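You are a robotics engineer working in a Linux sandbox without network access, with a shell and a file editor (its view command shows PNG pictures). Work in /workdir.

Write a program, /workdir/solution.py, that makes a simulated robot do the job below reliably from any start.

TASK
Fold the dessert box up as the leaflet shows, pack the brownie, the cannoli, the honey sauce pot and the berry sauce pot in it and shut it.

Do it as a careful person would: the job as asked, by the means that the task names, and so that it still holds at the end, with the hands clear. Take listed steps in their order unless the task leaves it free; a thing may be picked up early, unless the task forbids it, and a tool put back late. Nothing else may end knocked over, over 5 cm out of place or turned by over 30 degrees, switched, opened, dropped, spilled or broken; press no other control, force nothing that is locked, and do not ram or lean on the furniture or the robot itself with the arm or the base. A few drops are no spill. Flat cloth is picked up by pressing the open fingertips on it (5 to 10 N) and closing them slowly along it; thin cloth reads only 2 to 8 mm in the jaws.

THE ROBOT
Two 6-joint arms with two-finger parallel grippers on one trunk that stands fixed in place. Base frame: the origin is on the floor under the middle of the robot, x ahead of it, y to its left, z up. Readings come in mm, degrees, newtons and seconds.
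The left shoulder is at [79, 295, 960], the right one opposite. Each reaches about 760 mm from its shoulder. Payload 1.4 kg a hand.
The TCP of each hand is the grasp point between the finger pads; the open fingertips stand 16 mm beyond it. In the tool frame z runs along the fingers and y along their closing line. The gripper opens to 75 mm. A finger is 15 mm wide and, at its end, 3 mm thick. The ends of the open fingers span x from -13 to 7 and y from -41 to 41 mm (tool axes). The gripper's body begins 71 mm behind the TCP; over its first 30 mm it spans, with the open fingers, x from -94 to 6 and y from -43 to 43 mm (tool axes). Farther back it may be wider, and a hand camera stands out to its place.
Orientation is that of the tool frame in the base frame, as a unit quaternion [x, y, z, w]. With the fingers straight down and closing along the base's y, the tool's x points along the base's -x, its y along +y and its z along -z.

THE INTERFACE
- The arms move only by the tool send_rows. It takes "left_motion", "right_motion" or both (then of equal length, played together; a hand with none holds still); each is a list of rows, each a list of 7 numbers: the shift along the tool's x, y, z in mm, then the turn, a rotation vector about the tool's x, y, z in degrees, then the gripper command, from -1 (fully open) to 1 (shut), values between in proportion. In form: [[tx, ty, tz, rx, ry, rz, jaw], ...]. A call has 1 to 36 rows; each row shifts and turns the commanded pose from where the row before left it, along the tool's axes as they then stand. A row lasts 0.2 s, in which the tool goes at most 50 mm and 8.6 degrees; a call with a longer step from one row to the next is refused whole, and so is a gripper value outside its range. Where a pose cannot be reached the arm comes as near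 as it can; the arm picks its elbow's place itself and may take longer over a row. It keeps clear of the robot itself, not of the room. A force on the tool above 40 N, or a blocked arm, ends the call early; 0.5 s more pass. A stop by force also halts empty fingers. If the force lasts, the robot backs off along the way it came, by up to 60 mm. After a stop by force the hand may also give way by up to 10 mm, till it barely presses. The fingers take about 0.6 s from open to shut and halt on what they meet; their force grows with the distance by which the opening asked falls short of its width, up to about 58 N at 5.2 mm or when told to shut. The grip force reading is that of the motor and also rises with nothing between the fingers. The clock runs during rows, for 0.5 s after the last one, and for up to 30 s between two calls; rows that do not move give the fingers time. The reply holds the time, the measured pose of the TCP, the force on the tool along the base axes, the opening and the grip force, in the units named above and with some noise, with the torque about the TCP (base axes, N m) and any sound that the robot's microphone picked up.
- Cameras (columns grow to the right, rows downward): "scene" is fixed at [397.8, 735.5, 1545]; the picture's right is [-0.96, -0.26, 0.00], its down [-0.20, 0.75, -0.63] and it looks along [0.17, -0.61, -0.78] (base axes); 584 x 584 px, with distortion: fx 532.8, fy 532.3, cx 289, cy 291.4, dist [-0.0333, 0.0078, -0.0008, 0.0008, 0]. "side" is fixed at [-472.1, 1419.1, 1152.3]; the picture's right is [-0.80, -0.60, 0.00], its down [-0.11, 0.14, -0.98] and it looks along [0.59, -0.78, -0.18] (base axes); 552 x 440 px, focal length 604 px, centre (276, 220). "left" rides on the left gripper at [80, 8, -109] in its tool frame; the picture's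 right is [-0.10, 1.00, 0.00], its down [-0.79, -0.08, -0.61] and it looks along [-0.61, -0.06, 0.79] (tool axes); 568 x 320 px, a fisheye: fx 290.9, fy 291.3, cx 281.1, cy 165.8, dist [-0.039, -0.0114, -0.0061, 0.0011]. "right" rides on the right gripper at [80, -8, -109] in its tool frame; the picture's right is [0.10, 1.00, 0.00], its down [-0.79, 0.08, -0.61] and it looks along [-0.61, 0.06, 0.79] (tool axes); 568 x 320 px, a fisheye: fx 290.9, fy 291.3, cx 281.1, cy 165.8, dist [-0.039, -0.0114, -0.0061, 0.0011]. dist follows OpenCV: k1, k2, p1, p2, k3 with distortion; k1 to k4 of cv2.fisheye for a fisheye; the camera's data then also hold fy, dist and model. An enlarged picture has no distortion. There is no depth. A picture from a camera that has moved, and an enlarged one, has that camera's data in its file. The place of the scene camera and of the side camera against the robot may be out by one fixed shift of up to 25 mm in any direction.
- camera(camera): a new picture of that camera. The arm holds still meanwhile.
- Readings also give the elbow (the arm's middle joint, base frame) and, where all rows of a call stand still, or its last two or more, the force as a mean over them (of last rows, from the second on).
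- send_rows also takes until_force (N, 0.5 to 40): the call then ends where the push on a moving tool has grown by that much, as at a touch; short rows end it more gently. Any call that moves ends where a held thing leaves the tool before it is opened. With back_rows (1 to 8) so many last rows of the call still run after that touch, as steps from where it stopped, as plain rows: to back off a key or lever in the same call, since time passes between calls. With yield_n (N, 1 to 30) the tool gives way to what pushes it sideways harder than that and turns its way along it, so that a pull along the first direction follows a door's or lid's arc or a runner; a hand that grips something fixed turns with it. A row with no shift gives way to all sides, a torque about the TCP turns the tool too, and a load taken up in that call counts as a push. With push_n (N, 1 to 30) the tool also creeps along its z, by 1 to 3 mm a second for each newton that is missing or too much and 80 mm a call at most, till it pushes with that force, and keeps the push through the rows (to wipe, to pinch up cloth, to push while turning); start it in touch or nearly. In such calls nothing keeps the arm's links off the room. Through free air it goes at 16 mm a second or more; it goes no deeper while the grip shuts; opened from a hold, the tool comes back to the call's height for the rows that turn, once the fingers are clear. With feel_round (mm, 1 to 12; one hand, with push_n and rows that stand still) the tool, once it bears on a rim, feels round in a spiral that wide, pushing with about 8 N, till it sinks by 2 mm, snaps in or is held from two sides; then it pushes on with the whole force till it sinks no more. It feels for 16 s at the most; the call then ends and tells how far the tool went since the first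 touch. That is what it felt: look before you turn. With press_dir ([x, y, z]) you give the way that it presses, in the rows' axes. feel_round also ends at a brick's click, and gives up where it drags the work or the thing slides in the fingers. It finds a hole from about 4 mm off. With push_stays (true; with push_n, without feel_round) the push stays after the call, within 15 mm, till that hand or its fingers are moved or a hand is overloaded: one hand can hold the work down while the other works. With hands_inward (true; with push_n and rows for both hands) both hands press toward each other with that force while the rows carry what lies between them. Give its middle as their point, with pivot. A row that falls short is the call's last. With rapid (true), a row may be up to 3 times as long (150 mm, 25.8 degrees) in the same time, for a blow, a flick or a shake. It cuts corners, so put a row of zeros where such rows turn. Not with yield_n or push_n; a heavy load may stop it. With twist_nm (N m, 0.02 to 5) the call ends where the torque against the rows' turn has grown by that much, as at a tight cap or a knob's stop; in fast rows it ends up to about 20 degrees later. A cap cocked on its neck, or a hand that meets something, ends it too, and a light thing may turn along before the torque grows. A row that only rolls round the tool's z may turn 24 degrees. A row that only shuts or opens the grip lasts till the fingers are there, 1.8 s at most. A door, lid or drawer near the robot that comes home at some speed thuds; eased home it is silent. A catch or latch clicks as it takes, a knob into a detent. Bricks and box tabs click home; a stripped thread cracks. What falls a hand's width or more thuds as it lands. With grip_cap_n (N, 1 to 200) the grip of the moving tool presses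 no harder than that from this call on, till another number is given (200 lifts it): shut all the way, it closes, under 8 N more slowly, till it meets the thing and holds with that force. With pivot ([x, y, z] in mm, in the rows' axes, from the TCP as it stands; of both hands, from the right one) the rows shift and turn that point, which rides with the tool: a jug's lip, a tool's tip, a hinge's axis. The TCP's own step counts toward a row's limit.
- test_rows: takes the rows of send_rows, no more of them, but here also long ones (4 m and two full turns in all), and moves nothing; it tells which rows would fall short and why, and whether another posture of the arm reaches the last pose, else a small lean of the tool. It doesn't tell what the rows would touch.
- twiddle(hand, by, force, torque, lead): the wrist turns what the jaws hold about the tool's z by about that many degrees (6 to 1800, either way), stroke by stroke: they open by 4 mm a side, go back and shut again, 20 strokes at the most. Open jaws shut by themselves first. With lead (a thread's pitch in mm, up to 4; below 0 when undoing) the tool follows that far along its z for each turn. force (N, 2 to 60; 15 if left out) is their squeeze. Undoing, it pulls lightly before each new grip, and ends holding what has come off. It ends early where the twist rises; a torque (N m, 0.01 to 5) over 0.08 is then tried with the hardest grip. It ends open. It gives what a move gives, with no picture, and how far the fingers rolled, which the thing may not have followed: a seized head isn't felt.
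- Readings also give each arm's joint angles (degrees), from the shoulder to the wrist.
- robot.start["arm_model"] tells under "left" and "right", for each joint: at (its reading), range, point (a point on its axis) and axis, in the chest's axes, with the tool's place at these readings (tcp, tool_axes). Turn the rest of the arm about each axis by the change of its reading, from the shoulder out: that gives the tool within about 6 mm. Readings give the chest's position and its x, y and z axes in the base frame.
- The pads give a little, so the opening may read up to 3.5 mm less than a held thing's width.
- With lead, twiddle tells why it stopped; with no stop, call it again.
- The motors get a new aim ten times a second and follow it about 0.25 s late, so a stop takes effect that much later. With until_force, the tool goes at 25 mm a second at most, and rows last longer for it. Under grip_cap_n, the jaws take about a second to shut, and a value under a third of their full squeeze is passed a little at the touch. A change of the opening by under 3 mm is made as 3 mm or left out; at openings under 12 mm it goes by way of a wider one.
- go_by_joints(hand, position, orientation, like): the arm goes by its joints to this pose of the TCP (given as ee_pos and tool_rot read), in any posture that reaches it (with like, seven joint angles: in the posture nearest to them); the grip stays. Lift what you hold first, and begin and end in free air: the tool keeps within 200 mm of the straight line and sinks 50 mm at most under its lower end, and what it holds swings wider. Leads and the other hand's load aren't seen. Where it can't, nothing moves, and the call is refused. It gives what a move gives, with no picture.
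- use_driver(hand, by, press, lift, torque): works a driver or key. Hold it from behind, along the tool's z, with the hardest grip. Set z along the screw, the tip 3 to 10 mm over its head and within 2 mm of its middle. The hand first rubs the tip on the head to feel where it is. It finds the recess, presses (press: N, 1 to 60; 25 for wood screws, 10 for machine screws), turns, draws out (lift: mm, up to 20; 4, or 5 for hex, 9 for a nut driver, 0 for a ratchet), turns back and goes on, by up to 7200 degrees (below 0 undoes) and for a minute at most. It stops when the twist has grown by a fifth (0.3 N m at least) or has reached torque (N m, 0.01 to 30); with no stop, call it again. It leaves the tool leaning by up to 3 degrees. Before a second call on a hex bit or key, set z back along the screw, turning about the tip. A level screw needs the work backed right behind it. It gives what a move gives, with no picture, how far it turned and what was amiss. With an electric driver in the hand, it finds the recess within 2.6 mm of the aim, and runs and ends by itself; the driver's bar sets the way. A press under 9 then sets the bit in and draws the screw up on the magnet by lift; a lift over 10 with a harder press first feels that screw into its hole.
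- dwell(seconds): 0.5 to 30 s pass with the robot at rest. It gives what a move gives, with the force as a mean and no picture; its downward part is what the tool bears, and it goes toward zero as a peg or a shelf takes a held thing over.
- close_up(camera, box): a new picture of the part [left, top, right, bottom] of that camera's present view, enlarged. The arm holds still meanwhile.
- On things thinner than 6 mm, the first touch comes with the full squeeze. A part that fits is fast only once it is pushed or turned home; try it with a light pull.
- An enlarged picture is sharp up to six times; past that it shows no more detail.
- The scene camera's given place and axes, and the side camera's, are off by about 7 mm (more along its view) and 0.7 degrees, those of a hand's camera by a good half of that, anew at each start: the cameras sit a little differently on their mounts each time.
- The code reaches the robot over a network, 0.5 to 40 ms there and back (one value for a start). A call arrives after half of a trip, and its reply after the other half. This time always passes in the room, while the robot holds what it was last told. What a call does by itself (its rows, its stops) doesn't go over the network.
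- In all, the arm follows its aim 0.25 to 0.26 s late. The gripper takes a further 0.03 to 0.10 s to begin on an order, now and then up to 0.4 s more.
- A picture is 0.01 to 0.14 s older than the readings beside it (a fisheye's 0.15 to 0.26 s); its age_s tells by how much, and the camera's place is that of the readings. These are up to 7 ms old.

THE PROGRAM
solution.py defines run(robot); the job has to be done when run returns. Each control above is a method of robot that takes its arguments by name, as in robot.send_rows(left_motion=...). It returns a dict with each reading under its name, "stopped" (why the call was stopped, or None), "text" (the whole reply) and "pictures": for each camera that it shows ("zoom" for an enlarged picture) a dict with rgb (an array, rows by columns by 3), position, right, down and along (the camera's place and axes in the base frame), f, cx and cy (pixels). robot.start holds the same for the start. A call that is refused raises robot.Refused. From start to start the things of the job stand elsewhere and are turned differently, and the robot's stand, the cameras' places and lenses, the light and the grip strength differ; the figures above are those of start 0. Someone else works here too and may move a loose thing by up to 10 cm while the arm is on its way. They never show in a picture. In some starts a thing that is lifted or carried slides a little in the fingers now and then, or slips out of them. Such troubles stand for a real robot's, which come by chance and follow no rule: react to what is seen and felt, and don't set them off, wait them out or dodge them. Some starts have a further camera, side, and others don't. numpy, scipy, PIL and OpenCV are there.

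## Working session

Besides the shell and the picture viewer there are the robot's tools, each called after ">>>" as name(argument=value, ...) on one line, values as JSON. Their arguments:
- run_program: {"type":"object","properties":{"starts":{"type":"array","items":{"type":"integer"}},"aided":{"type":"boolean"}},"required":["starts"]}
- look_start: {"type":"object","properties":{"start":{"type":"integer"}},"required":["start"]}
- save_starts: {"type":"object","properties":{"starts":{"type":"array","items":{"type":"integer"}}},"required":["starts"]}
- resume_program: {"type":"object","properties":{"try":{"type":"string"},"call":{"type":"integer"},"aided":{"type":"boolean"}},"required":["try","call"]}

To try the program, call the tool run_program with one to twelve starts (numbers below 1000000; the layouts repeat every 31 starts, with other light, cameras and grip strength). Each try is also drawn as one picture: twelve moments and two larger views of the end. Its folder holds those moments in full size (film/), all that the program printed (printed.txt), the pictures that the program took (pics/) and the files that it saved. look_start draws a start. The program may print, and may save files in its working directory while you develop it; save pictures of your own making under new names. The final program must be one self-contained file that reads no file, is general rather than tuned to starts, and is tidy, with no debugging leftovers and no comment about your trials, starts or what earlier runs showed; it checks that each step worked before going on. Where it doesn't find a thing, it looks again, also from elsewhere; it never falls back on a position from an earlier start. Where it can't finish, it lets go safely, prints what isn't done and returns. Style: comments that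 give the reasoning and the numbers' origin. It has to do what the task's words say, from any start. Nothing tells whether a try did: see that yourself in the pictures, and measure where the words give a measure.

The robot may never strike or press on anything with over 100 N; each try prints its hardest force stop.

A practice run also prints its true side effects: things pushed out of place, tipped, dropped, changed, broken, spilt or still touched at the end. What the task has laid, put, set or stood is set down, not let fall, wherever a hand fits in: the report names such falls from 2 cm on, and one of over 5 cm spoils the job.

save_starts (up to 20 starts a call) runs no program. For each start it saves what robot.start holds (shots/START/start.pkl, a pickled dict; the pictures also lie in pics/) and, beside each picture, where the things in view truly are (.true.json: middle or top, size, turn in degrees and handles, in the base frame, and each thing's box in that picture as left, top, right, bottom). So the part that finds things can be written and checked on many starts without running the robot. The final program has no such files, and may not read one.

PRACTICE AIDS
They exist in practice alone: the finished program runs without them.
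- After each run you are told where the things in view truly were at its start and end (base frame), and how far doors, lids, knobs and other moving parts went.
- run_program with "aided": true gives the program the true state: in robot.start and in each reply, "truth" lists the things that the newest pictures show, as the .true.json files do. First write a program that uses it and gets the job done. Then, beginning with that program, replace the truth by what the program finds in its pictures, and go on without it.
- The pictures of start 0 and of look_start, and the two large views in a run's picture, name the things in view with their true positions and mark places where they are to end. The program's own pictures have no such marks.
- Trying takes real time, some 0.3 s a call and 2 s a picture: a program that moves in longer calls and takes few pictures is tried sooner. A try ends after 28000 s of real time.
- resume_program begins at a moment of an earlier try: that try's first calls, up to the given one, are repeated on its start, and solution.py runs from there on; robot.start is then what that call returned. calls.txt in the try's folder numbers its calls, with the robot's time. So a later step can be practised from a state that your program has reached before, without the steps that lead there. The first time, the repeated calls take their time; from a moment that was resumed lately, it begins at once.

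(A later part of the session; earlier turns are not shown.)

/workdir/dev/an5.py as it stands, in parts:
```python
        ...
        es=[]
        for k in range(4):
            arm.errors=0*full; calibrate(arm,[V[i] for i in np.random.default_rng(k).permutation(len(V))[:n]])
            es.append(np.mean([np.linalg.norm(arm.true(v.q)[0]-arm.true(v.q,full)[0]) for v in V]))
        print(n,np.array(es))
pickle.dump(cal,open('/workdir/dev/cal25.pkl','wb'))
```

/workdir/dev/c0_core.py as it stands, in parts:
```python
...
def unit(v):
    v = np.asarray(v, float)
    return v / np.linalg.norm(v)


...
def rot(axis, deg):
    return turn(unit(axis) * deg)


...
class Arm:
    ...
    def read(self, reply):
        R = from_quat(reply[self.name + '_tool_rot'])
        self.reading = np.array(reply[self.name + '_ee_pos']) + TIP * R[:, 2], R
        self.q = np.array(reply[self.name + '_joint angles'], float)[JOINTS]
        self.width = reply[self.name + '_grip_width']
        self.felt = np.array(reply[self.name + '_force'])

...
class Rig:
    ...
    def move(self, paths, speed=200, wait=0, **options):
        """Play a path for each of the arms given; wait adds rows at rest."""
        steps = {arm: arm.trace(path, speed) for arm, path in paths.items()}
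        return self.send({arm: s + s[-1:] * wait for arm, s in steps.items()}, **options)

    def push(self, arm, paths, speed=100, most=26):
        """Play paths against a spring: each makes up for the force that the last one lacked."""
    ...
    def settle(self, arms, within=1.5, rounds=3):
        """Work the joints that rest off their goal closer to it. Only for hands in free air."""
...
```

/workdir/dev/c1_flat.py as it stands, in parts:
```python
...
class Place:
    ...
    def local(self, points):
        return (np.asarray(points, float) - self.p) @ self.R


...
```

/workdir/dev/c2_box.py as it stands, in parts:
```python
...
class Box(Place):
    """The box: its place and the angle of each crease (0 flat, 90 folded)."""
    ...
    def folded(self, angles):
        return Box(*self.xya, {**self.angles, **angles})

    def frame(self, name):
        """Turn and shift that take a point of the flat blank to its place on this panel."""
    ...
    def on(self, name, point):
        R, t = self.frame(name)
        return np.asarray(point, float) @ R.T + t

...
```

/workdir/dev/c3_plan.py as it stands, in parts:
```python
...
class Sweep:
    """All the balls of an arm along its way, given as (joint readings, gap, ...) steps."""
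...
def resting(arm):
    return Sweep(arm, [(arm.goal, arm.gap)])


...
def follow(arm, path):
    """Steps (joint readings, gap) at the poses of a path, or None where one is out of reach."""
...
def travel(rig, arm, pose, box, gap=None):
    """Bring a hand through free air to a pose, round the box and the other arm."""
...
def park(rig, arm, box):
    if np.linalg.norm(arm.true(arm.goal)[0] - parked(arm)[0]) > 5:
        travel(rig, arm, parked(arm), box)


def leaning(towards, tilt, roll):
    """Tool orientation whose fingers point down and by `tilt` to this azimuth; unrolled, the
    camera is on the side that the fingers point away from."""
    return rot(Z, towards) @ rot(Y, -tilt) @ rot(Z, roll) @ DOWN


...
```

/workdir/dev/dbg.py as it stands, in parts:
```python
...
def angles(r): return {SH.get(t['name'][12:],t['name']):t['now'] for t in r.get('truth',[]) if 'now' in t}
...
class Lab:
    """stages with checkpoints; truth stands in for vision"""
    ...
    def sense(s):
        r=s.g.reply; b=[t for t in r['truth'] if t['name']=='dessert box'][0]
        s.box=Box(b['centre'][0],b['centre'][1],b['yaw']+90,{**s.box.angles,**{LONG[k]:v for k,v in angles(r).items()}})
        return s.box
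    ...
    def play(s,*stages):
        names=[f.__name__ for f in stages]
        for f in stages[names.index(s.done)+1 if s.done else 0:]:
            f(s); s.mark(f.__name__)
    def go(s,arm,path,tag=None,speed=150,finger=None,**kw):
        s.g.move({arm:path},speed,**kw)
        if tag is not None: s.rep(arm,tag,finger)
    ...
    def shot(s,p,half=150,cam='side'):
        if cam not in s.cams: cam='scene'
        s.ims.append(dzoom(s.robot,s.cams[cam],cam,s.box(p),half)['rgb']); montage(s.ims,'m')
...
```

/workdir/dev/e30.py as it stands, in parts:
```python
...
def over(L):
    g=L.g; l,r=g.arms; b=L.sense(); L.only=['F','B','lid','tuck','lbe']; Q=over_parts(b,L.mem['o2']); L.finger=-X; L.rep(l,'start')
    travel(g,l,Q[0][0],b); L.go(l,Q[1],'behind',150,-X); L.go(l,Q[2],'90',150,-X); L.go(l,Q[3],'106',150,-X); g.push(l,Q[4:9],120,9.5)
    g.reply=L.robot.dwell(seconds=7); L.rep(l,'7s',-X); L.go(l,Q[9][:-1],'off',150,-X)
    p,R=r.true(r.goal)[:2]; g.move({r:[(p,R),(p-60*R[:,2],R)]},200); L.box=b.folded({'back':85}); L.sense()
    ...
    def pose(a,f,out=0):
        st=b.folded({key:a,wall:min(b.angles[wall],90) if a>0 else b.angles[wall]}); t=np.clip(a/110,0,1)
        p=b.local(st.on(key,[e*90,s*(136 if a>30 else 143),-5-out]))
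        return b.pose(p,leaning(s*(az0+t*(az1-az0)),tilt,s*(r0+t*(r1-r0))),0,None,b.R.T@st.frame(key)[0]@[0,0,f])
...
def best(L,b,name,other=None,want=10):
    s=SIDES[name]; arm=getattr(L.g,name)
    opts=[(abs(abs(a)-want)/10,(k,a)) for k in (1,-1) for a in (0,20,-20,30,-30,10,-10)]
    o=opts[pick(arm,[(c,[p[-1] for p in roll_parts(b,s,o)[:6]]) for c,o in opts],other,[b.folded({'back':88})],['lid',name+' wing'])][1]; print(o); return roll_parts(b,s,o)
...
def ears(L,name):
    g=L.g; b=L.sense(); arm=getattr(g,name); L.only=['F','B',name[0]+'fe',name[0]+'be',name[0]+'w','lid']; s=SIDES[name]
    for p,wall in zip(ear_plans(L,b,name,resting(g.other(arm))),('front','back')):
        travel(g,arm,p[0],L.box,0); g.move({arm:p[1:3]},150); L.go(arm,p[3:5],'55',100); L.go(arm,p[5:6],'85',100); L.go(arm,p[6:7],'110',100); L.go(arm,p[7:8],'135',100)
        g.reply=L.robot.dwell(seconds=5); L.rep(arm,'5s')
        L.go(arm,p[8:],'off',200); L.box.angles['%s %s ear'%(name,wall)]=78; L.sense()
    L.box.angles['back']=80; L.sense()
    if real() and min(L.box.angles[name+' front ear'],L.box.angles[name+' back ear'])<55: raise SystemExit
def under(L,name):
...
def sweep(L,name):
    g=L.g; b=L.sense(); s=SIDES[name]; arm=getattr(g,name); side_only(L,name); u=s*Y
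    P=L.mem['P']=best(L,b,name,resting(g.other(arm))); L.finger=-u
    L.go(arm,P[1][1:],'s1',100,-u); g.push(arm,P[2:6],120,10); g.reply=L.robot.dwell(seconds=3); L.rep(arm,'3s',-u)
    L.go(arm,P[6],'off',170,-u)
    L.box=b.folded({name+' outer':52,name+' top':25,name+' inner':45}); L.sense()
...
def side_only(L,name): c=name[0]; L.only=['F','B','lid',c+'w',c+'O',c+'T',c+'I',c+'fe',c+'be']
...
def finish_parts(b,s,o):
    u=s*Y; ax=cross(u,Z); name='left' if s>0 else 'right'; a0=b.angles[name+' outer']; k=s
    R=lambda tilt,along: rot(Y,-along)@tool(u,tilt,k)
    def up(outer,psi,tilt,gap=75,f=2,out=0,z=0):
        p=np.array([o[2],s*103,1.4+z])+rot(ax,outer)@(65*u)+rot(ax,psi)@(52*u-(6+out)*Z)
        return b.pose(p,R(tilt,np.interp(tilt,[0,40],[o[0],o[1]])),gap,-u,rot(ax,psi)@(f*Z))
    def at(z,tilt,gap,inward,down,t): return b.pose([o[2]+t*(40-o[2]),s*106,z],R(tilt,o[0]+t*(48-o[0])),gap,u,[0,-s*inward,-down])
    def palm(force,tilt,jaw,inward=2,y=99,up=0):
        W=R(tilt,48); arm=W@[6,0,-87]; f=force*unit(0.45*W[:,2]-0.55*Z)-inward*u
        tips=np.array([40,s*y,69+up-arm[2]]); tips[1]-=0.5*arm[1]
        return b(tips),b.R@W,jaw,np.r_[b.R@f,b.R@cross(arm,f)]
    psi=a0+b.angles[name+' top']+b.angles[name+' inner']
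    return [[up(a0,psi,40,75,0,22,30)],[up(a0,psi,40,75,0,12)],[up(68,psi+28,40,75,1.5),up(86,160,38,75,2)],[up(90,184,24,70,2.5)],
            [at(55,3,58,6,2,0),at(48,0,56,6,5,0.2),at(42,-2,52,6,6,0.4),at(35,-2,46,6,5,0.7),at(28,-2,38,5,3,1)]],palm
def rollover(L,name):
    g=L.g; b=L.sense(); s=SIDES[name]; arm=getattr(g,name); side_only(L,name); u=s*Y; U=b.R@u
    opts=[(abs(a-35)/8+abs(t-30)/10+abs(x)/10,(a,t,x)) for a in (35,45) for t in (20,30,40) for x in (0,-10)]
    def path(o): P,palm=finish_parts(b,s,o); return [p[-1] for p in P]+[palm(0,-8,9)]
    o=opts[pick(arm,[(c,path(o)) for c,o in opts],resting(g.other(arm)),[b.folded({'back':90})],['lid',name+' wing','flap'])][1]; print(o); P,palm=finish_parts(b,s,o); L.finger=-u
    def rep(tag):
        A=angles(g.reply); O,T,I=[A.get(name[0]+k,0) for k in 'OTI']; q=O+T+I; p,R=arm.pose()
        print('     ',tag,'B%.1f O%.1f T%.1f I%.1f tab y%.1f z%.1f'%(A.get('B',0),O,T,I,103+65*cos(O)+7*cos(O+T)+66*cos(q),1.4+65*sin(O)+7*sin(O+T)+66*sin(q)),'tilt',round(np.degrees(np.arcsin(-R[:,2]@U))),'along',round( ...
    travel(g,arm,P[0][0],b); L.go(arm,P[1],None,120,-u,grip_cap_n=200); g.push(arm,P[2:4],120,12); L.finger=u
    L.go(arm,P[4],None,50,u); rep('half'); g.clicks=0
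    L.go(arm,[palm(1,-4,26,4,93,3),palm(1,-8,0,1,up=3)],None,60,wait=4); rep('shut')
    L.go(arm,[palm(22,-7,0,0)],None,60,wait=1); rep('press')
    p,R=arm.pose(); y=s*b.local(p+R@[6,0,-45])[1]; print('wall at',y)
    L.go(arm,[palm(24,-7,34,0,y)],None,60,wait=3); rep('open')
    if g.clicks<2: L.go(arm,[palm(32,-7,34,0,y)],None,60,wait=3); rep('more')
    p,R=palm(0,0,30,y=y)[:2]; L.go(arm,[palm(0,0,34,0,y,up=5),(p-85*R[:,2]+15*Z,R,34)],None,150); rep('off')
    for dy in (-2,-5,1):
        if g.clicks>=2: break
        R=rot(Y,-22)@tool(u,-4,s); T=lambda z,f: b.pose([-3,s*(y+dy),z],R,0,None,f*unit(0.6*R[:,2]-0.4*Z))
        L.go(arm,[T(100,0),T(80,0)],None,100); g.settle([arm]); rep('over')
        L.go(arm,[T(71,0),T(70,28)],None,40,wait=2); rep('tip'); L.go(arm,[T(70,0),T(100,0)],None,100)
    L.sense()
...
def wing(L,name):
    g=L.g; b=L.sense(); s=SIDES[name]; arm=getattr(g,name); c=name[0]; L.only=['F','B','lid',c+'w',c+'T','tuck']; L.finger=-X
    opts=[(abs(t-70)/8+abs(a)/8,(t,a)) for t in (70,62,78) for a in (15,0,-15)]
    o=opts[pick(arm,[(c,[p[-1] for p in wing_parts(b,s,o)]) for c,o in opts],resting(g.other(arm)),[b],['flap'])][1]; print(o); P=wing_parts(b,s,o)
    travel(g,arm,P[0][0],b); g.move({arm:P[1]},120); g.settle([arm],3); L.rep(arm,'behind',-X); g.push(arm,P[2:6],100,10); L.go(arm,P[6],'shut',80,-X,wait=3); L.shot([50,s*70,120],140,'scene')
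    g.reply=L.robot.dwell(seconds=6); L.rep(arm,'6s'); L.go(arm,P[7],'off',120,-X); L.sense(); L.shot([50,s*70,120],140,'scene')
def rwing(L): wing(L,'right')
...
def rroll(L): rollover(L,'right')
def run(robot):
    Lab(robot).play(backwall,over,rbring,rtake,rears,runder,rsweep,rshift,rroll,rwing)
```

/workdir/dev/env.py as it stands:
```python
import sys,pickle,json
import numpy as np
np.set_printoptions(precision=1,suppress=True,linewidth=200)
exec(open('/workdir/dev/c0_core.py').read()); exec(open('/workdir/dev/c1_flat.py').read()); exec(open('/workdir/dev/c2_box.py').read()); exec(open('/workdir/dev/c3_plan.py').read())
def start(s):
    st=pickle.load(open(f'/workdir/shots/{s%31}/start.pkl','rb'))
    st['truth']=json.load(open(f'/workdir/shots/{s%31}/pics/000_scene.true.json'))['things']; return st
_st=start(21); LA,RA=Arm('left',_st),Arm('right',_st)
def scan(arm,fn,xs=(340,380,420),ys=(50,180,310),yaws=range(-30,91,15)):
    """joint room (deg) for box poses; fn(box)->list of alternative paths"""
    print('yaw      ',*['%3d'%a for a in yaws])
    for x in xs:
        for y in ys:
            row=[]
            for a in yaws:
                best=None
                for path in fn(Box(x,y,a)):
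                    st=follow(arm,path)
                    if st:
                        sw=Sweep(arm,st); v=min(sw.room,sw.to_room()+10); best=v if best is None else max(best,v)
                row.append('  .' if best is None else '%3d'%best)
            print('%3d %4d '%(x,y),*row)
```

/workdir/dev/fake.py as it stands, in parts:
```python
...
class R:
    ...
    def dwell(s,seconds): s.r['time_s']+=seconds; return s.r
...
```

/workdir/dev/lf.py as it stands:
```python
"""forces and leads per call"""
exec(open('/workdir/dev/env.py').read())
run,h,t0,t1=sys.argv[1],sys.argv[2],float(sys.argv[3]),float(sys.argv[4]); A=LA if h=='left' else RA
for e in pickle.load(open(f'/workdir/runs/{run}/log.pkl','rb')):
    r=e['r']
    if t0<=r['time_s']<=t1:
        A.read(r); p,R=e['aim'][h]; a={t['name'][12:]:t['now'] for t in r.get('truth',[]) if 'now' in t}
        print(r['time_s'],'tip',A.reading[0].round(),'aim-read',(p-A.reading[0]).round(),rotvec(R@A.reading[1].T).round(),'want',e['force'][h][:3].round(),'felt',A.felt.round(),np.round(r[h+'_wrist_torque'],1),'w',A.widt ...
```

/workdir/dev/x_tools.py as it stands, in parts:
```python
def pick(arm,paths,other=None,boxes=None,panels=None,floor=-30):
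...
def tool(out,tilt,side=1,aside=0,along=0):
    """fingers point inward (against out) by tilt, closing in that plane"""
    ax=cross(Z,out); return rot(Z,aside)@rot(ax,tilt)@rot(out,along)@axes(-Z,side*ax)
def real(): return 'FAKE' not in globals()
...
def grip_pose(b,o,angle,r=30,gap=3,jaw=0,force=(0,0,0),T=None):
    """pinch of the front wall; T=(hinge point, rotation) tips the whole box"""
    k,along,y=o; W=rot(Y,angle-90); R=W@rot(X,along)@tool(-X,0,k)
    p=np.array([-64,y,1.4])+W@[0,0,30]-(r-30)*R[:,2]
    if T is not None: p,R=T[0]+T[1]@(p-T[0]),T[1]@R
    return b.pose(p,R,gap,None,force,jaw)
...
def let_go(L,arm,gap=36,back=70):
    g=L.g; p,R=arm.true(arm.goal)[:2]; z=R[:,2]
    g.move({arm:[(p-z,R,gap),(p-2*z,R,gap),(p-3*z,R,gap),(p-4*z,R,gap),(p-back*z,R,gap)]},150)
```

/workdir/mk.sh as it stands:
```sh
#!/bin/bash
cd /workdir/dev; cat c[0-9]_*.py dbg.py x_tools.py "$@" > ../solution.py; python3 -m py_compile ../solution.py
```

```bash
cd /workdir
python3 - <<'E'
s=open('/workdir/dev/e30.py').read()
j=s.index('def run(robot)')
new='''def side_grip(b,o,tip=0,press=0,out=0,gap=10,jaw=0):
    R=rot(Y,-o[0])@tool(-Y,0,-1); p=np.array([o[1],-100,30.])-out*R[:,2]; W=rot(X,tip); e=np.array([0,-104,0]); p,R=e+W@(p-e),W@R
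    return b(p),b.R@R,jaw,np.r_[b.R@[0,0,-press],b.R@[-60*press,0,0]]
def rgrip(L):
    g=L.g; b=L.sense(); l,r=g.arms; L.only=['F','B','rw','rT']; to=(410,90,10); there=Box(*to,b.angles)
    opts=[(abs(a-35)/10+abs(x+25)/20,(a,x)) for a in (25,35,45) for x in (-15,-25,-35)]
    o=L.mem['g']=opts[pick(r,[(c,[side_grip(b,o,out=70,jaw=45),side_grip(b,o,jaw=45),side_grip(there,o),side_grip(there,o,9)]) for c,o in opts],resting(l),[b],['right wing','front','lid'])][1]; print(o)
    travel(g,r,side_grip(b,o,out=70,jaw=45),b); g.move({r:[side_grip(b,o,jaw=45)]},120); L.go(r,[side_grip(b,o)],'pinch',60,grip_cap_n=200,wait=3)
    g.move({l:[grip_pose(b,L.mem['o'],90)]},100); let_go(L,l,40,70); park(g,l,b)
    L.go(r,[side_grip(Box(*(b.xya+t*(np.array(to)-b.xya))),o,press=1) for t in np.linspace(0,1,6)],'drag',100,wait=1); b=L.box=there
    L.go(r,[side_grip(b,o,press=18)],'press',60,wait=1); L.sense()
def lears(L): ears(L,'left')
def lunder(L):
    g=L.g; b=L.sense(); l,r=g.arms; side_only(L,'left'); o=L.mem['g']
    P=best(L,b,'left',resting(r)); travel(g,l,P[0][0],b)
    L.go(r,[side_grip(b,o,0,2),side_grip(b,o,7,0)],'tip',60); L.go(l,P[0][1:],'under',100,-Y)
    g.move({r:[side_grip(b,o,0,2),side_grip(b,o,0,18)],l:P[1][:1]},60,wait=1); L.rep(r,'down'); L.sense()
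def lsweep(L): sweep(L,'left')
def lroll(L): rollover(L,'left')
def lwing(L): wing(L,'left')
def run(robot):
    Lab(robot).play(backwall,over,rbring,rtake,rears,runder,rsweep,rshift,rroll,rwing,rgrip,lears,lunder,lsweep,lroll,lwing)
'''
s=s[:j]+new
s=s.replace("    L.box.angles['back']=80; L.sense()\n","    L.sense()\n").replace("    L.sense()\ndef wing_parts","    L.box=b.folded({name+' outer':90,name+' top':90,name+' inner':90,'back':88}); L.sense()\ndef wing_parts").replace("L.go(arm,P[7],'off',120,-X); L.sense()","L.go(arm,P[7],'off',120,-X); L.box=b.folded({name+' wing':100}); L.sense()")
s=s.replace("L.go(arm,p[3:5],'55',100); L.go(arm,p[5:6],'85',100); L.go(arm,p[6:7],'110',100); L.go(arm,p[7:8],'135',100)","L.go(arm,p[3:6],'85',100); L.go(arm,p[6:8],None,100)")
open('/workdir/dev/e31.py','w').write(s)
E
./mk.sh e31.py; python3 dev/fake.py 21 v 2>&1 | grep -v '^[0-9 ]' | tail -22
```

```text
(-1, 10)
pick 14.112487145427622 3 [88. 15. 24. 18.]
(35, 30, -10)
wall at 100.83310165237032
pick 20.0 1 [ 25.  47. 116.  22.]
(70, 0)
pick 12.321267833528324 3 [104.  19.  45.  13.]
(35, -15)
pick 19.0 16 [25. 44. 56. 21.]
(-65, -80, 25, -30, 0)
pick 20 0 [35. 28. 98. 22.]
(-80, -20, 50, 90, 30)
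pick 13.165846554541446 2 [54. 14. 92. 26.]
(1, -20)
pick 13.165846554541446 2 [54. 14. 92. 26.]
(1, -20)
pick 14.112306807616392 3 [52. 15. 60. 18.]
(35, 30, -10)
wall at 100.98077331932699
pick 11.97660932563528 2 [ 14.  47. 110.  22.]
(70, -15)
fake ok 21 302 s 158 calls
```

>>> resume_program(try="057_start21", call=136, aided=true)

```text
start 21: the program ran to its end; ended at 401 s after 73 calls; force stops 0; side effects: dessert box right side is still touched; dessert box right inner is still touched; picture: runs/058_start21/film.png
truly, at the start (base frame, mm): dessert box middle [386.0, 152.0, 741.0], turned -87.0 degrees; brownie middle [471.0, -182.0, 762.0], turned -103.0 degrees; dessert box inside top [390.0, 152.0, 743.0], turned -87.0 degrees; cannoli middle [546.0, -178.0, 763.0], turned -91.0 degrees; honey sauce pot middle [399.0, -141.0, 762.0], turned -95.0 degrees; berry sauce pot middle [329.0, -190.0, 762.0], turned -95.0 degrees; dessert box front wall middle [290.0, 147.0, 741.0], turned to 0.0 degrees (shut 90.0, open 0.0); dessert box right front ear middle [297.0, 19.0, 741.0], turned to -0.0 degrees (shut 90.0, open 0.0); dessert box right outer wall middle [392.0, 16.0, 741.0], turned to 0.0 degrees (shut 90.0, open 0.0); dessert box left front ear middle [284.0, 276.0, 741.0], turned to -0.0 degrees (shut 90.0, open 0.0); dessert box left outer wall middle [379.0, 288.0, 741.0], turned to 0.0 degrees (shut 90.0, open 0.0); dessert box right wall top middle [394.0, -20.0, 741.0], turned to 0.0 degrees (shut 90.0, open 0.0); dessert box back wall middle [482.0, 157.0, 741.0], turned to -0.0 degrees (shut 90.0, open 0.0); dessert box left wall top middle [378.0, 324.0, 741.0], turned to 0.0 degrees (shut 90.0, open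 0.0); dessert box right inner wall middle [396.0, -55.0, 741.0], turned to 0.0 degrees (shut 90.0, open 0.0); dessert box right back ear middle [487.0, 28.0, 741.0], turned to 0.0 degrees (shut 90.0, open 0.0)
truly, at the end (base frame, mm): dessert box middle [413.0, 83.0, 741.0], turned -78.0 degrees; brownie middle [471.0, -182.0, 762.0], turned -103.0 degrees; dessert box inside top [417.0, 84.0, 743.0], turned -78.0 degrees; cannoli middle [546.0, -179.0, 763.0], turned -91.0 degrees; honey sauce pot middle [399.0, -141.0, 762.0], turned -95.0 degrees; berry sauce pot middle [329.0, -191.0, 762.0], turned -95.0 degrees; dessert box right front ear middle [398.0, -22.0, 773.0], turned to 89.9 degrees (shut 90.0, open 0.0); dessert box right outer wall middle [434.0, -17.0, 774.0], turned to 90.4 degrees (shut 90.0, open 0.0); dessert box right inner wall middle [432.0, -11.0, 774.0], turned to 86.5 degrees (shut 90.0, open 0.0); dessert box right wall top middle [433.0, -14.0, 806.0], turned to 94.0 degrees (shut 90.0, open 0.0); dessert box left lid wing middle [458.0, 212.0, 870.0], turned to -3.7 degrees (shut 90.0, open 0.0); dessert box right back ear middle [468.0, -7.0, 774.0], turned to 90.0 degrees (shut 90.0, open 0.0); dessert box left wall top middle [383.0, 224.0, 795.0], turned to 57.3 degrees (shut 90.0, open 0.0); dessert box left inner wall middle [390.0, 194.0, 808.0], turned to 53.4 degrees (shut 90.0, open 0.0); dessert box left back ear middle [428.0, 187.0, 774.0], turned to 92.6 degrees (shut 90.0, open 0.0); dessert box front wall middle [349.0, 70.0, 774.0], turned to 89.1 degrees (shut 90.0, open 0.0)
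truly, parts that move: dessert box front wall turns from 90 (shut) to 0 (open) degrees: 0 at the start, 0 to 92.2 on the way, 89.1 at the end; dessert box right front ear turns from 90 (shut) to 0 (open) degrees: -0 at the start, -0 to 90 on the way, 89.9 at the end; dessert box right outer wall turns from 90 (shut) to 0 (open) degrees: 0 at the start, 0 to 90.4 on the way, 90.4 at the end; dessert box left front ear turns from 90 (shut) to 0 (open) degrees: -0 at the start, -0.8 to 165.2 on the way, 92.4 at the end; dessert box left outer wall turns from 90 (shut) to 0 (open) degrees: 0 at the start, 0 to 90.5 on the way, 50.1 at the end; dessert box right wall top turns from 90 (shut) to 0 (open) degrees: 0 at the start, 0 to 94.7 on the way, 94 at the end; dessert box back wall turns from 90 (shut) to 0 (open) degrees: -0 at the start, -0 to 91.2 on the way, 88.6 at the end; dessert box left wall top turns from 90 (shut) to 0 (open) degrees: 0 at the start, 0 to 99.2 on the way, 57.3 at the end
14.] palm [-43.  86.  72.] w 38.2 F [-3.  2.  7.] 0
      shut B0.0 O90.5 T74.3 I96.0 tab y85.1 z3.1 tilt -4 along 44 tip [24. 95. 13.] palm [-40.  89.  72.] w 19.3 F [-12.  14.  21.] 0
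      press B0.0 O90.5 T73.2 I98.0 tab y86.2 z3.1 tilt -4 along 43 tip [24. 95.  9.] palm [-40.  90.  69.] w 18.0 F [-11.   1.  38.] 0
wall at 92.73505275867447
      open B0.0 O89.1 T96.9 I64.8 tab y75.4 z3.3 tilt -6 along 47 tip [31. 94. 13.] palm [-36.  84.  68.] w 34.7 F [-15.  -2.  30.] 0
      more B0.0 O89.1 T97.0 I64.7 tab y75.4 z3.3 tilt -6 along 47 tip [30. 94. 10.] palm [-37.  84.  65.] w 34.8 F [-16.  -6.  35.] 0
      off B0.0 O51.6 T57.4 I53.4 tab y78.2 z78.9 tilt 2 along 49 tip [-19.  86.  93.] palm [-89.  88. 146.] w 34.0 F [ 4. -2. -2.] 0
      over B0.0 O51.6 T57.4 I53.4 tab y78.2 z78.9 tilt -4 along 22 tip [-7. 93. 76.] palm [-44.  87. 155.] w 0.0 F [-6.  2. -1.] 0
      tip B0.0 O51.0 T54.2 I65.0 tab y77.0 z69.9 tilt -5 along 21 tip [-8. 94. 63.] palm [-45.  87. 142.] w 0.0 F [-6. -3. 29.] 0
      over B0.0 O50.9 T56.8 I53.4 tab y79.4 z79.9 tilt -4 along 22 tip [-4. 88. 79.] palm [-42.  82. 158.] w 0.0 F [ 0.  2. -5.] 0
      tip B0.0 O51.4 T52.1 I67.2 tab y76.8 z69.7 tilt -5 along 21 tip [-9. 91. 63.] palm [-45.  84. 142.] w 0.0 F [-3. -2. 28.] 0
      over B0.0 O51.1 T56.0 I53.4 tab y79.5 z80.7 tilt -4 along 22 tip [-2. 92. 81.] palm [-40.  87. 160.] w 0.0 F [-1. -1. -4.] 0
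      tip B0.0 O49.7 T59.8 I59.5 tab y77.9 z70.2 tilt -5 along 21 tip [-10.  98.  62.] palm [-45.  91. 141.] w 0.0 F [-4. -3. 27.] 0
## lroll: call 196 t 377.3 box(413,85,741,y11,t0) lI=53 lO=50 lT=57 lfe=92 lw=-1 rI=86 rO=90 rT=94 rbe=90 rfe=90
pick 16.12800344477651 2 [ 18.  47. 106.  22.]
(70, -15)
386 behind l [110. 132. 117.] F [ 6.  2. -2.] w 49.6 B=89 F=89 lw=-1
387   push [ 49. 136. 121.] w49 e [5. 2. 1.] f [-2. -1. -0.] box(410,85,741,y13,t0) F=89 lT=58 lw=24
388   push [ 16. 123. 114.] w49 e [-8. -3. -2.] f [-3. -2. -1.] box(409,85,741,y13,t0) lT=60 lw=61
389   push [ 22.  82. 129.] w54 e [  2. -10.   7.] f [ 1. -5.  0.] F=89 lid=-1 lw=27
390   push [ 44.  74. 124.] w33 e [5. 4. 6.] f [2. 1. 0.] box(410,85,741,y13,t0) F=89 lid=-2 lw=22
392 shut l [ 65.  74. 122.] F [-7.  5.  9.] w 2.2 box(413,84,741,y12,t0) F=89 lw=4
398 6s l [ 66.  74. 122.] F [-7.  5.  9.] w 2.2 box(413,83,741,y12,t0) F=89 lw=4
400 off l [ 25. 145. 107.] F [-6. -5.  2.] w 70.2 F=89 lT=57 lw=-4
## lwing: call 209 t 401.4 box(413,83,741,y12,t0) F=89 lI=53 lT=57 lbe=93 lw=-4 rI=86 rO=90 rT=94 rbe=90 rfe=90
```

```bash
cd /workdir; head -42 runs/058_start21/printed.txt | cut -c1-190; python3 dev/lf.py 058_start21 left 344 362
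```

```text
pick 12.396594091755063 3 [102.  36.  44.  13.]
(35, -15)
274 pinch r [ -18. -102.   26.] F [-5. -3.  3.] w 8.6 box(426,135,741,y6,t0) B=88 F=91 rT=94 rw=88
284 drag r [ -31. -144.   27.] F [ 3.  5. -1.] w 8.6 box(411,92,743,y10,t1) B=88 F=91 rT=94 rw=88
285 press r [-18. -97.  29.] F [ 5.  5. 12.] w 8.6 box(409,92,743,y11,t1) B=88 F=91 rT=95 rw=88
## rgrip: call 145 t 285.1 box(409,92,743,y11,t1) B=88 F=91 lid=-1 rI=86 rO=90 rT=95 rbe=90 rfe=90 rw=88
pick 19.0 20 [22. 44. 59. 38.]
(-65, -80, 25, -30, -30)
pick 20 0 [ 29.  28. 100.  22.]
(-80, -20, 50, 90, 30)
291 85 l [-28. 106.  26.] F [-5.  4.  1.] w 0.0 box(408,90,742,y11,t0) F=91 lfe=106
298 5s l [-37.  75.  26.] F [-3.  4.  3.] w 0.0 F=90 lfe=164
299 off l [-54. 143.  28.] F [ 3. -3. -1.] w 0.0 F=89 lfe=97
307 85 l [ 15. 101.  27.] F [ 4.  2. -4.] w 0.0 box(406,89,742,y12,t0) lbe=96 lfe=96
314 5s l [41. 69. 37.] F [-3.  4.  3.] w 0.0 B=89 lbe=160 lfe=96
315 off l [ 61. 154.  28.] F [-2. -0.  2.] w 0.0 lbe=93
## lears: call 157 t 315.0 box(406,89,742,y12,t0) lbe=93 rI=86 rO=90 rT=95 rbe=90 rfe=90
pick 5.857988472049472 6 [66. 16. 90.  6.]
(1, -10)
320 tip r [ -18. -107.   28.] F [ 5.  3. -2.] w 8.6 box(409,87,754,y12,t7) B=89 F=89
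321 under l [-20. 224.  11.] F [ 3.  3. -3.] w 0.0 box(408,88,755,y12,t7) F=89
323 down r [-14. -98.  29.] F [ 1.  0. 18.] w 8.6 box(410,87,742,y12,t0) F=89 lI=6 lO=12 lT=6
## lunder: call 161 t 323.0 box(410,87,742,y12,t0) F=89 lI=6 lO=12 lT=6 rI=86 rO=90 rT=94 rbe=90 rfe=90 rw=88
pick 5.857938234661974 6 [68. 20. 90.  6.]
(1, -10)
324 s1 l [-17. 208.  65.] F [ 4.  3. -4.] w 0.0 F=89 lI=8 lO=26 lT=9
326   push [-18. 130. 122.] w0 e [-3. -4.  3.] f [ 0. -1.  0.] F=89 lI=8 lO=72 lT=8
327   push [-22.  69. 104.] w0 e [-7.  1. -3.] f [ 0. -0. -2.] lI=14 lO=90 lT=29 lfe=96
328   push [-21.  54.  80.] w0 e [-6.  0. -3.] f [ 1.  0. -2.] lI=14 lO=90 lT=61 lbe=93 lfe=96
329   push [-18.  58.  51.] w0 e [-3.  4. -5.] f [ 1.  2. -2.] lI=14 lO=88 lT=98 lbe=92 lfe=93
332 3s l [-18.  58.  51.] F [-5.  2.  4.] w 0.0 lI=14 lO=88 lT=98 lbe=92 lfe=92
335 off l [-11. 202. 146.] F [-5. -3. -1.] w 0.0 F=89 lI=2 lT=55 lw=-1
## lsweep: call 168 t 334.6 box(410,87,742,y12,t0) F=89 lI=2 lT=55 lw=-1 rI=86 rO=90 rT=94 rbe=90 rfe=90 rw=88
pick 14.467166818845556 2 [50. 15. 57. 14.]
(35, 30, 0)
339   push [-10.  63.  81.] w75 e [-11.   2.  -8.] f [-0. -1. -2.] lI=4 lO=84 lT=77 lbe=92 lfe=92
340   push [-3. 52. 69.] w70 e [-3.  1. -0.] f [ 1.  0. -1.] lI=6 lO=86 lT=90 lbe=92 lfe=92
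      half B0.0 O90.5 T99.2 I53.8 tab y66.1 z6.2 tilt -2 along 44 tip [22. 88. 14.] palm [-43.  86.  72.] w 38.2 F [-3.  2.  7.] 0
      shut B0.0 O90.5 T74.3 I96.0 tab y85.1 z3.1 tilt -4 along 44 tip [24. 95. 13.] palm [-40.  89.  72.] w 19.3 F [-12.  14.  21.] 0
      press B0.0 O90.5 T73.2 I98.0 tab y86.2 z3.1 tilt -4 along 43 tip [24. 95.  9.] palm [-40.  90.  69.] w 18.0 F [-11.   1.  38.] 0
wall at 92.73505275867447
      open B0.0 O89.1 T96.9 I64.8 tab y75.4 z3.3 tilt -6 along 47 tip [31. 94. 13.] palm [-36.  84.  68.] w 34.7 F [-15.  -2.  30.] 0
345.4 tip [412. 174. 766.] aim-read [12. 11. -1.] [ 3. -3.  4.] want [ 1. -1. -1.] felt [-12.  14.  21.] [-3.   0.8 -2.2] w 19.3 55.1 
347.1 tip [409. 178. 759.] aim-read [-23.  36. -36.] [7. 4. 3.] want [  8.   3. -20.] felt [-11.   1.  38.] [-2.1  2.7 -0.7] w 18.0 48.1 
348.5 tip [416. 176. 762.] aim-read [-24.  36. -38.] [4. 6. 4.] want [  8.   3. -22.] felt [-15.  -2.  30.] [-0.2  1.1 -0.1] w 34.7 3.7 
350.0 tip [414. 177. 759.] aim-read [-34.  45. -45.] [5. 9. 5.] want [ 11.   4. -30.] felt [-16.  -6.  35.] [-0.1  1.3 -0.1] w 34.8 5.1 
352.8 tip [370. 156. 850.] aim-read [-11.  10.  -5.] [2. 1. 1.] want [0. 0. 0.] felt [ 4. -2. -2.] [-0.1 -0.  -0.1] w 34.0 0.0 
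354.5 tip [392. 163. 828.] aim-read [ -9.   5. -12.] [ 0.  2. -0.] want [0. 0. 0.] felt [-0. -1.  1.] [ 0.  -0.2  0.1] w 0.0 43.1 
355.3 tip [387. 165. 827.] aim-read [-7.  4.  4.] [-1.  1.  1.] want [0. 0. 0.] felt [ 5. -5. -2.] [ 0.1 -0.2 -0. ] w 0.0 43.3 
356.0 tip [385. 167. 830.] aim-read [7. 4. 6.] [-0. -2.  2.] want [0. 0. 0.] felt [ 4. -3.  0.] [ 0.   0.1 -0.1] w 0.0 43.0 
356.8 tip [385. 168. 825.] aim-read [15.  1.  1.] [ 0. -2.  0.] want [0. 0. 0.] felt [-6.  2. -1.] [0.  0.1 0. ] w 0.0 42.8 
359.3 tip [381. 170. 807.] aim-read [-27.  33. -46.] [6. 6. 1.] want [  6.   2. -27.] felt [-6. -3. 29.] [-0.1  0.3 -0. ] w 0.0 42.8 
361.5 tip [389. 166. 852.] aim-read [ 5.  5. 11.] [ 1. -1.  0.] want [0. 0. 0.] felt [-1.  0. -4.] [-0.1 -0.1 -0. ] w 0.0 43.0 
```

```bash
cd /workdir
python3 - <<'E'
s=open('/workdir/dev/e31.py').read()
s=s.replace("return b.pose([o[2]+t*(40-o[2]),s*106,z],R(tilt,o[0]+t*(48-o[0])),gap,u,[0,-s*inward,-down])","return b.pose([o[2]+t*(36-o[2]),s*105,z],R(tilt,o[0]+t*(42-o[0])),gap,u,[0,-s*inward,-down],jaw)").replace("def at(z,tilt,gap,inward,down,t):","def at(z,tilt,gap,inward,down,t,jaw=None):")
s=s.replace("at(35,-2,46,6,5,0.7),at(28,-2,38,5,3,1)]],palm","at(33,-3,46,6,5,0.7),at(22,-4,38,5,3,1),at(16,-4,32,4,1,1)]],palm,at").replace("P,palm=finish","P,palm,at=finish")
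i=s.index("    L.go(arm,[palm(1,-4,26"); j=s.index("    p,R=arm.pose(); y=s*b")
s=s[:i]+"""    for k in range(4):
        L.go(arm,[at(15,-4,20,2,-1,1),at(15,-1,9,1,-3,1,0)],None,60,wait=3); rep('shut')
        if arm.width<11.5: break
"""+s[j:]
s=s.replace("""    L.go(arm,[palm(24,-7,34,0,y)],None,60,wait=3); rep('open')
""","""    if g.clicks<2: L.go(arm,[palm(4,-3,0,0,y),palm(24,-4,0,0,y)],None,40,wait=3,grip_cap_n=10); rep('press')
    if g.clicks<2: L.go(arm,[palm(24,-5,34,0,y)],None,60,wait=3); rep('open')
""").replace("for dy in (-2,-5,1):","for dy in (-2,):")
s=s.replace("    L.box=b.folded({name+' outer':90","    if real() and g.clicks<2: raise SystemExit\n    L.box=b.folded({name+' outer':90")
s=s.replace("g.push(arm,P[2:6],100,10); L.go(arm,P[6],'shut',80,-X,wait=3); L.shot([50,s*70,120],140,'scene')","g.push(arm,P[2:6],100,10); L.go(arm,P[6],'shut',80,-X,wait=3,grip_cap_n=200)").replace("L.sense(); L.shot([50,s*70,120],140,'scene')","L.sense()")
j=s.index('def run(robot)')
new='''def letgo(L):
    g=L.g; b=L.sense(); l,r=g.arms; g.move({r:[side_grip(b,L.mem['g'])]},100); let_go(L,r,45,75); L.sense()
def tuck_parts(b,o):
    az,y=o
    def at(lid,tuck,tilt,n=0,t=0,out=0,rho=35):
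        st=b.folded({'lid':lid,'flap':tuck,'back':89}); F=b.R.T@st.frame('flap')[0]
        return b.pose(b.local(st.on('flap',[254+rho,y,-4-out])),leaning(az,tilt,0),0,None,F@[t,0,n])
    def top(z,f=0): return b.pose([-42,y/2,z],leaning(az,25,0),0,None,f*unit(leaning(az,12,0)[:,2]))
    l0,t0=b.angles['lid'],b.angles['flap']
    return [[at(l0,t0,45,out=45)],[at(l0,t0,45,out=12)],[at(l0+3,t0+8,45,2),at(18,78,45,3)],[at(35,80,45,3,0.5)],[at(50,82,45,3,1),at(56,84,45,3.5,1.5)],
            [at(57,100,50,6,2.5)],[at(58,115,52,8.5,3.5)],[at(65,113,52,8,4)],[at(72,106,52,6,4)],[at(72,100,52,0,0,14),at(66,95,45,0,0,30,-5)],[top(135)],[top(105),top(72,3),top(69,14)],[top(69),top(130)]]
def stop_pose(b,o,out=0,f=0,z=52,y=-25):
    return b.pose([69+out,y,z],leaning(*o),0,None,[-f,0,0])
def close(L):
    g=L.g; b=L.sense(); l,r=g.arms; L.only=['F','B','lid','tuck','rw','lw']; L.finger=None
    opts=[(abs(a+15)/15,(a,-20)) for a in (-15,-30,-45,0)]
    o=opts[pick(l,[(c,[p[-1] for p in tuck_parts(b,o)]) for c,o in opts])][1]; print(o); P=tuck_parts(b,o)
    work=Sweep(l,follow(l,[p[-1] for p in P[4:9]])); half=b.folded({'lid':55,'flap':85})
    opts=[(abs(z-90)/15+abs(t-40)/10+abs(k)/45,(z,t,k)) for z in (90,75,105,60) for t in (30,40,50) for k in (0,45,-45,90,-90)]
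    q=opts[pick(r,[(c,[stop_pose(b,q,15),stop_pose(b,q)]) for c,q in opts],work,[half])][1]; print(q)
    park(g,r,b); travel(g,l,P[0][0],b); g.move({l:P[1]},100); g.settle([l],3); L.rep(l,'over'); g.push(l,P[2:5],80,8); b=L.sense() if real() else half
    L.shot([0,0,80],150); P=tuck_parts(b,o)
    p=stop_pose(b,q,25); travel(g,r,(p[0]-50*p[1][:,2],*p[1:]),b); g.move({r:[p,stop_pose(b,q,3)]},80); L.rep(r,'stop')
    for k,f in ((5,3.5),(6,6),(7,5),(8,3)):
        g.move({l:P[k],r:[stop_pose(b,q,0,f)]},50,wait=1); L.rep(l,'tuck')
    L.shot([0,0,80],150); g.move({l:P[9],r:[stop_pose(b,q,0,0),stop_pose(b,q,10)]},80); L.rep(l,'off'); g.move({r:[(p[0]-50*p[1][:,2],*p[1:])]},150); park(g,r,b)
    b=L.sense(); P=tuck_parts(b,o); L.go(l,P[10],None,120); L.go(l,P[11],'press',50); g.reply=L.robot.dwell(seconds=8); L.go(l,P[12],'off',100); g.reply=L.robot.dwell(seconds=10); L.rep(l,'10s'); L.shot([0,0,50],150)
def run(robot):
    Lab(robot).play(backwall,over,rbring,rtake,rears,runder,rsweep,rshift,rroll,rwing,rgrip,lears,lunder,lsweep,lroll,lwing,letgo,close)
'''
open('/workdir/dev/e32.py','w').write(s[:j]+new)
E
./mk.sh e32.py; python3 dev/fake.py 21 v 2>&1 | grep -v '^[0-9 ]' | tail -9;  python3 dev/fake.py 21 v 2>&1 | grep FAKE
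```

```text
pick 11.452209875802987 2 [56. 15. 58. 11.]
(35, 30, 0)
wall at 99.03546218828357
pick 11.97660932563528 2 [ 14.  47. 110.  22.]
(70, -15)
pick 18.0 2 [37. 25. 99. 99.]
(-45, -20)
Traceback (most recent call last):
TypeError: 'NoneType' object is not iterable
```

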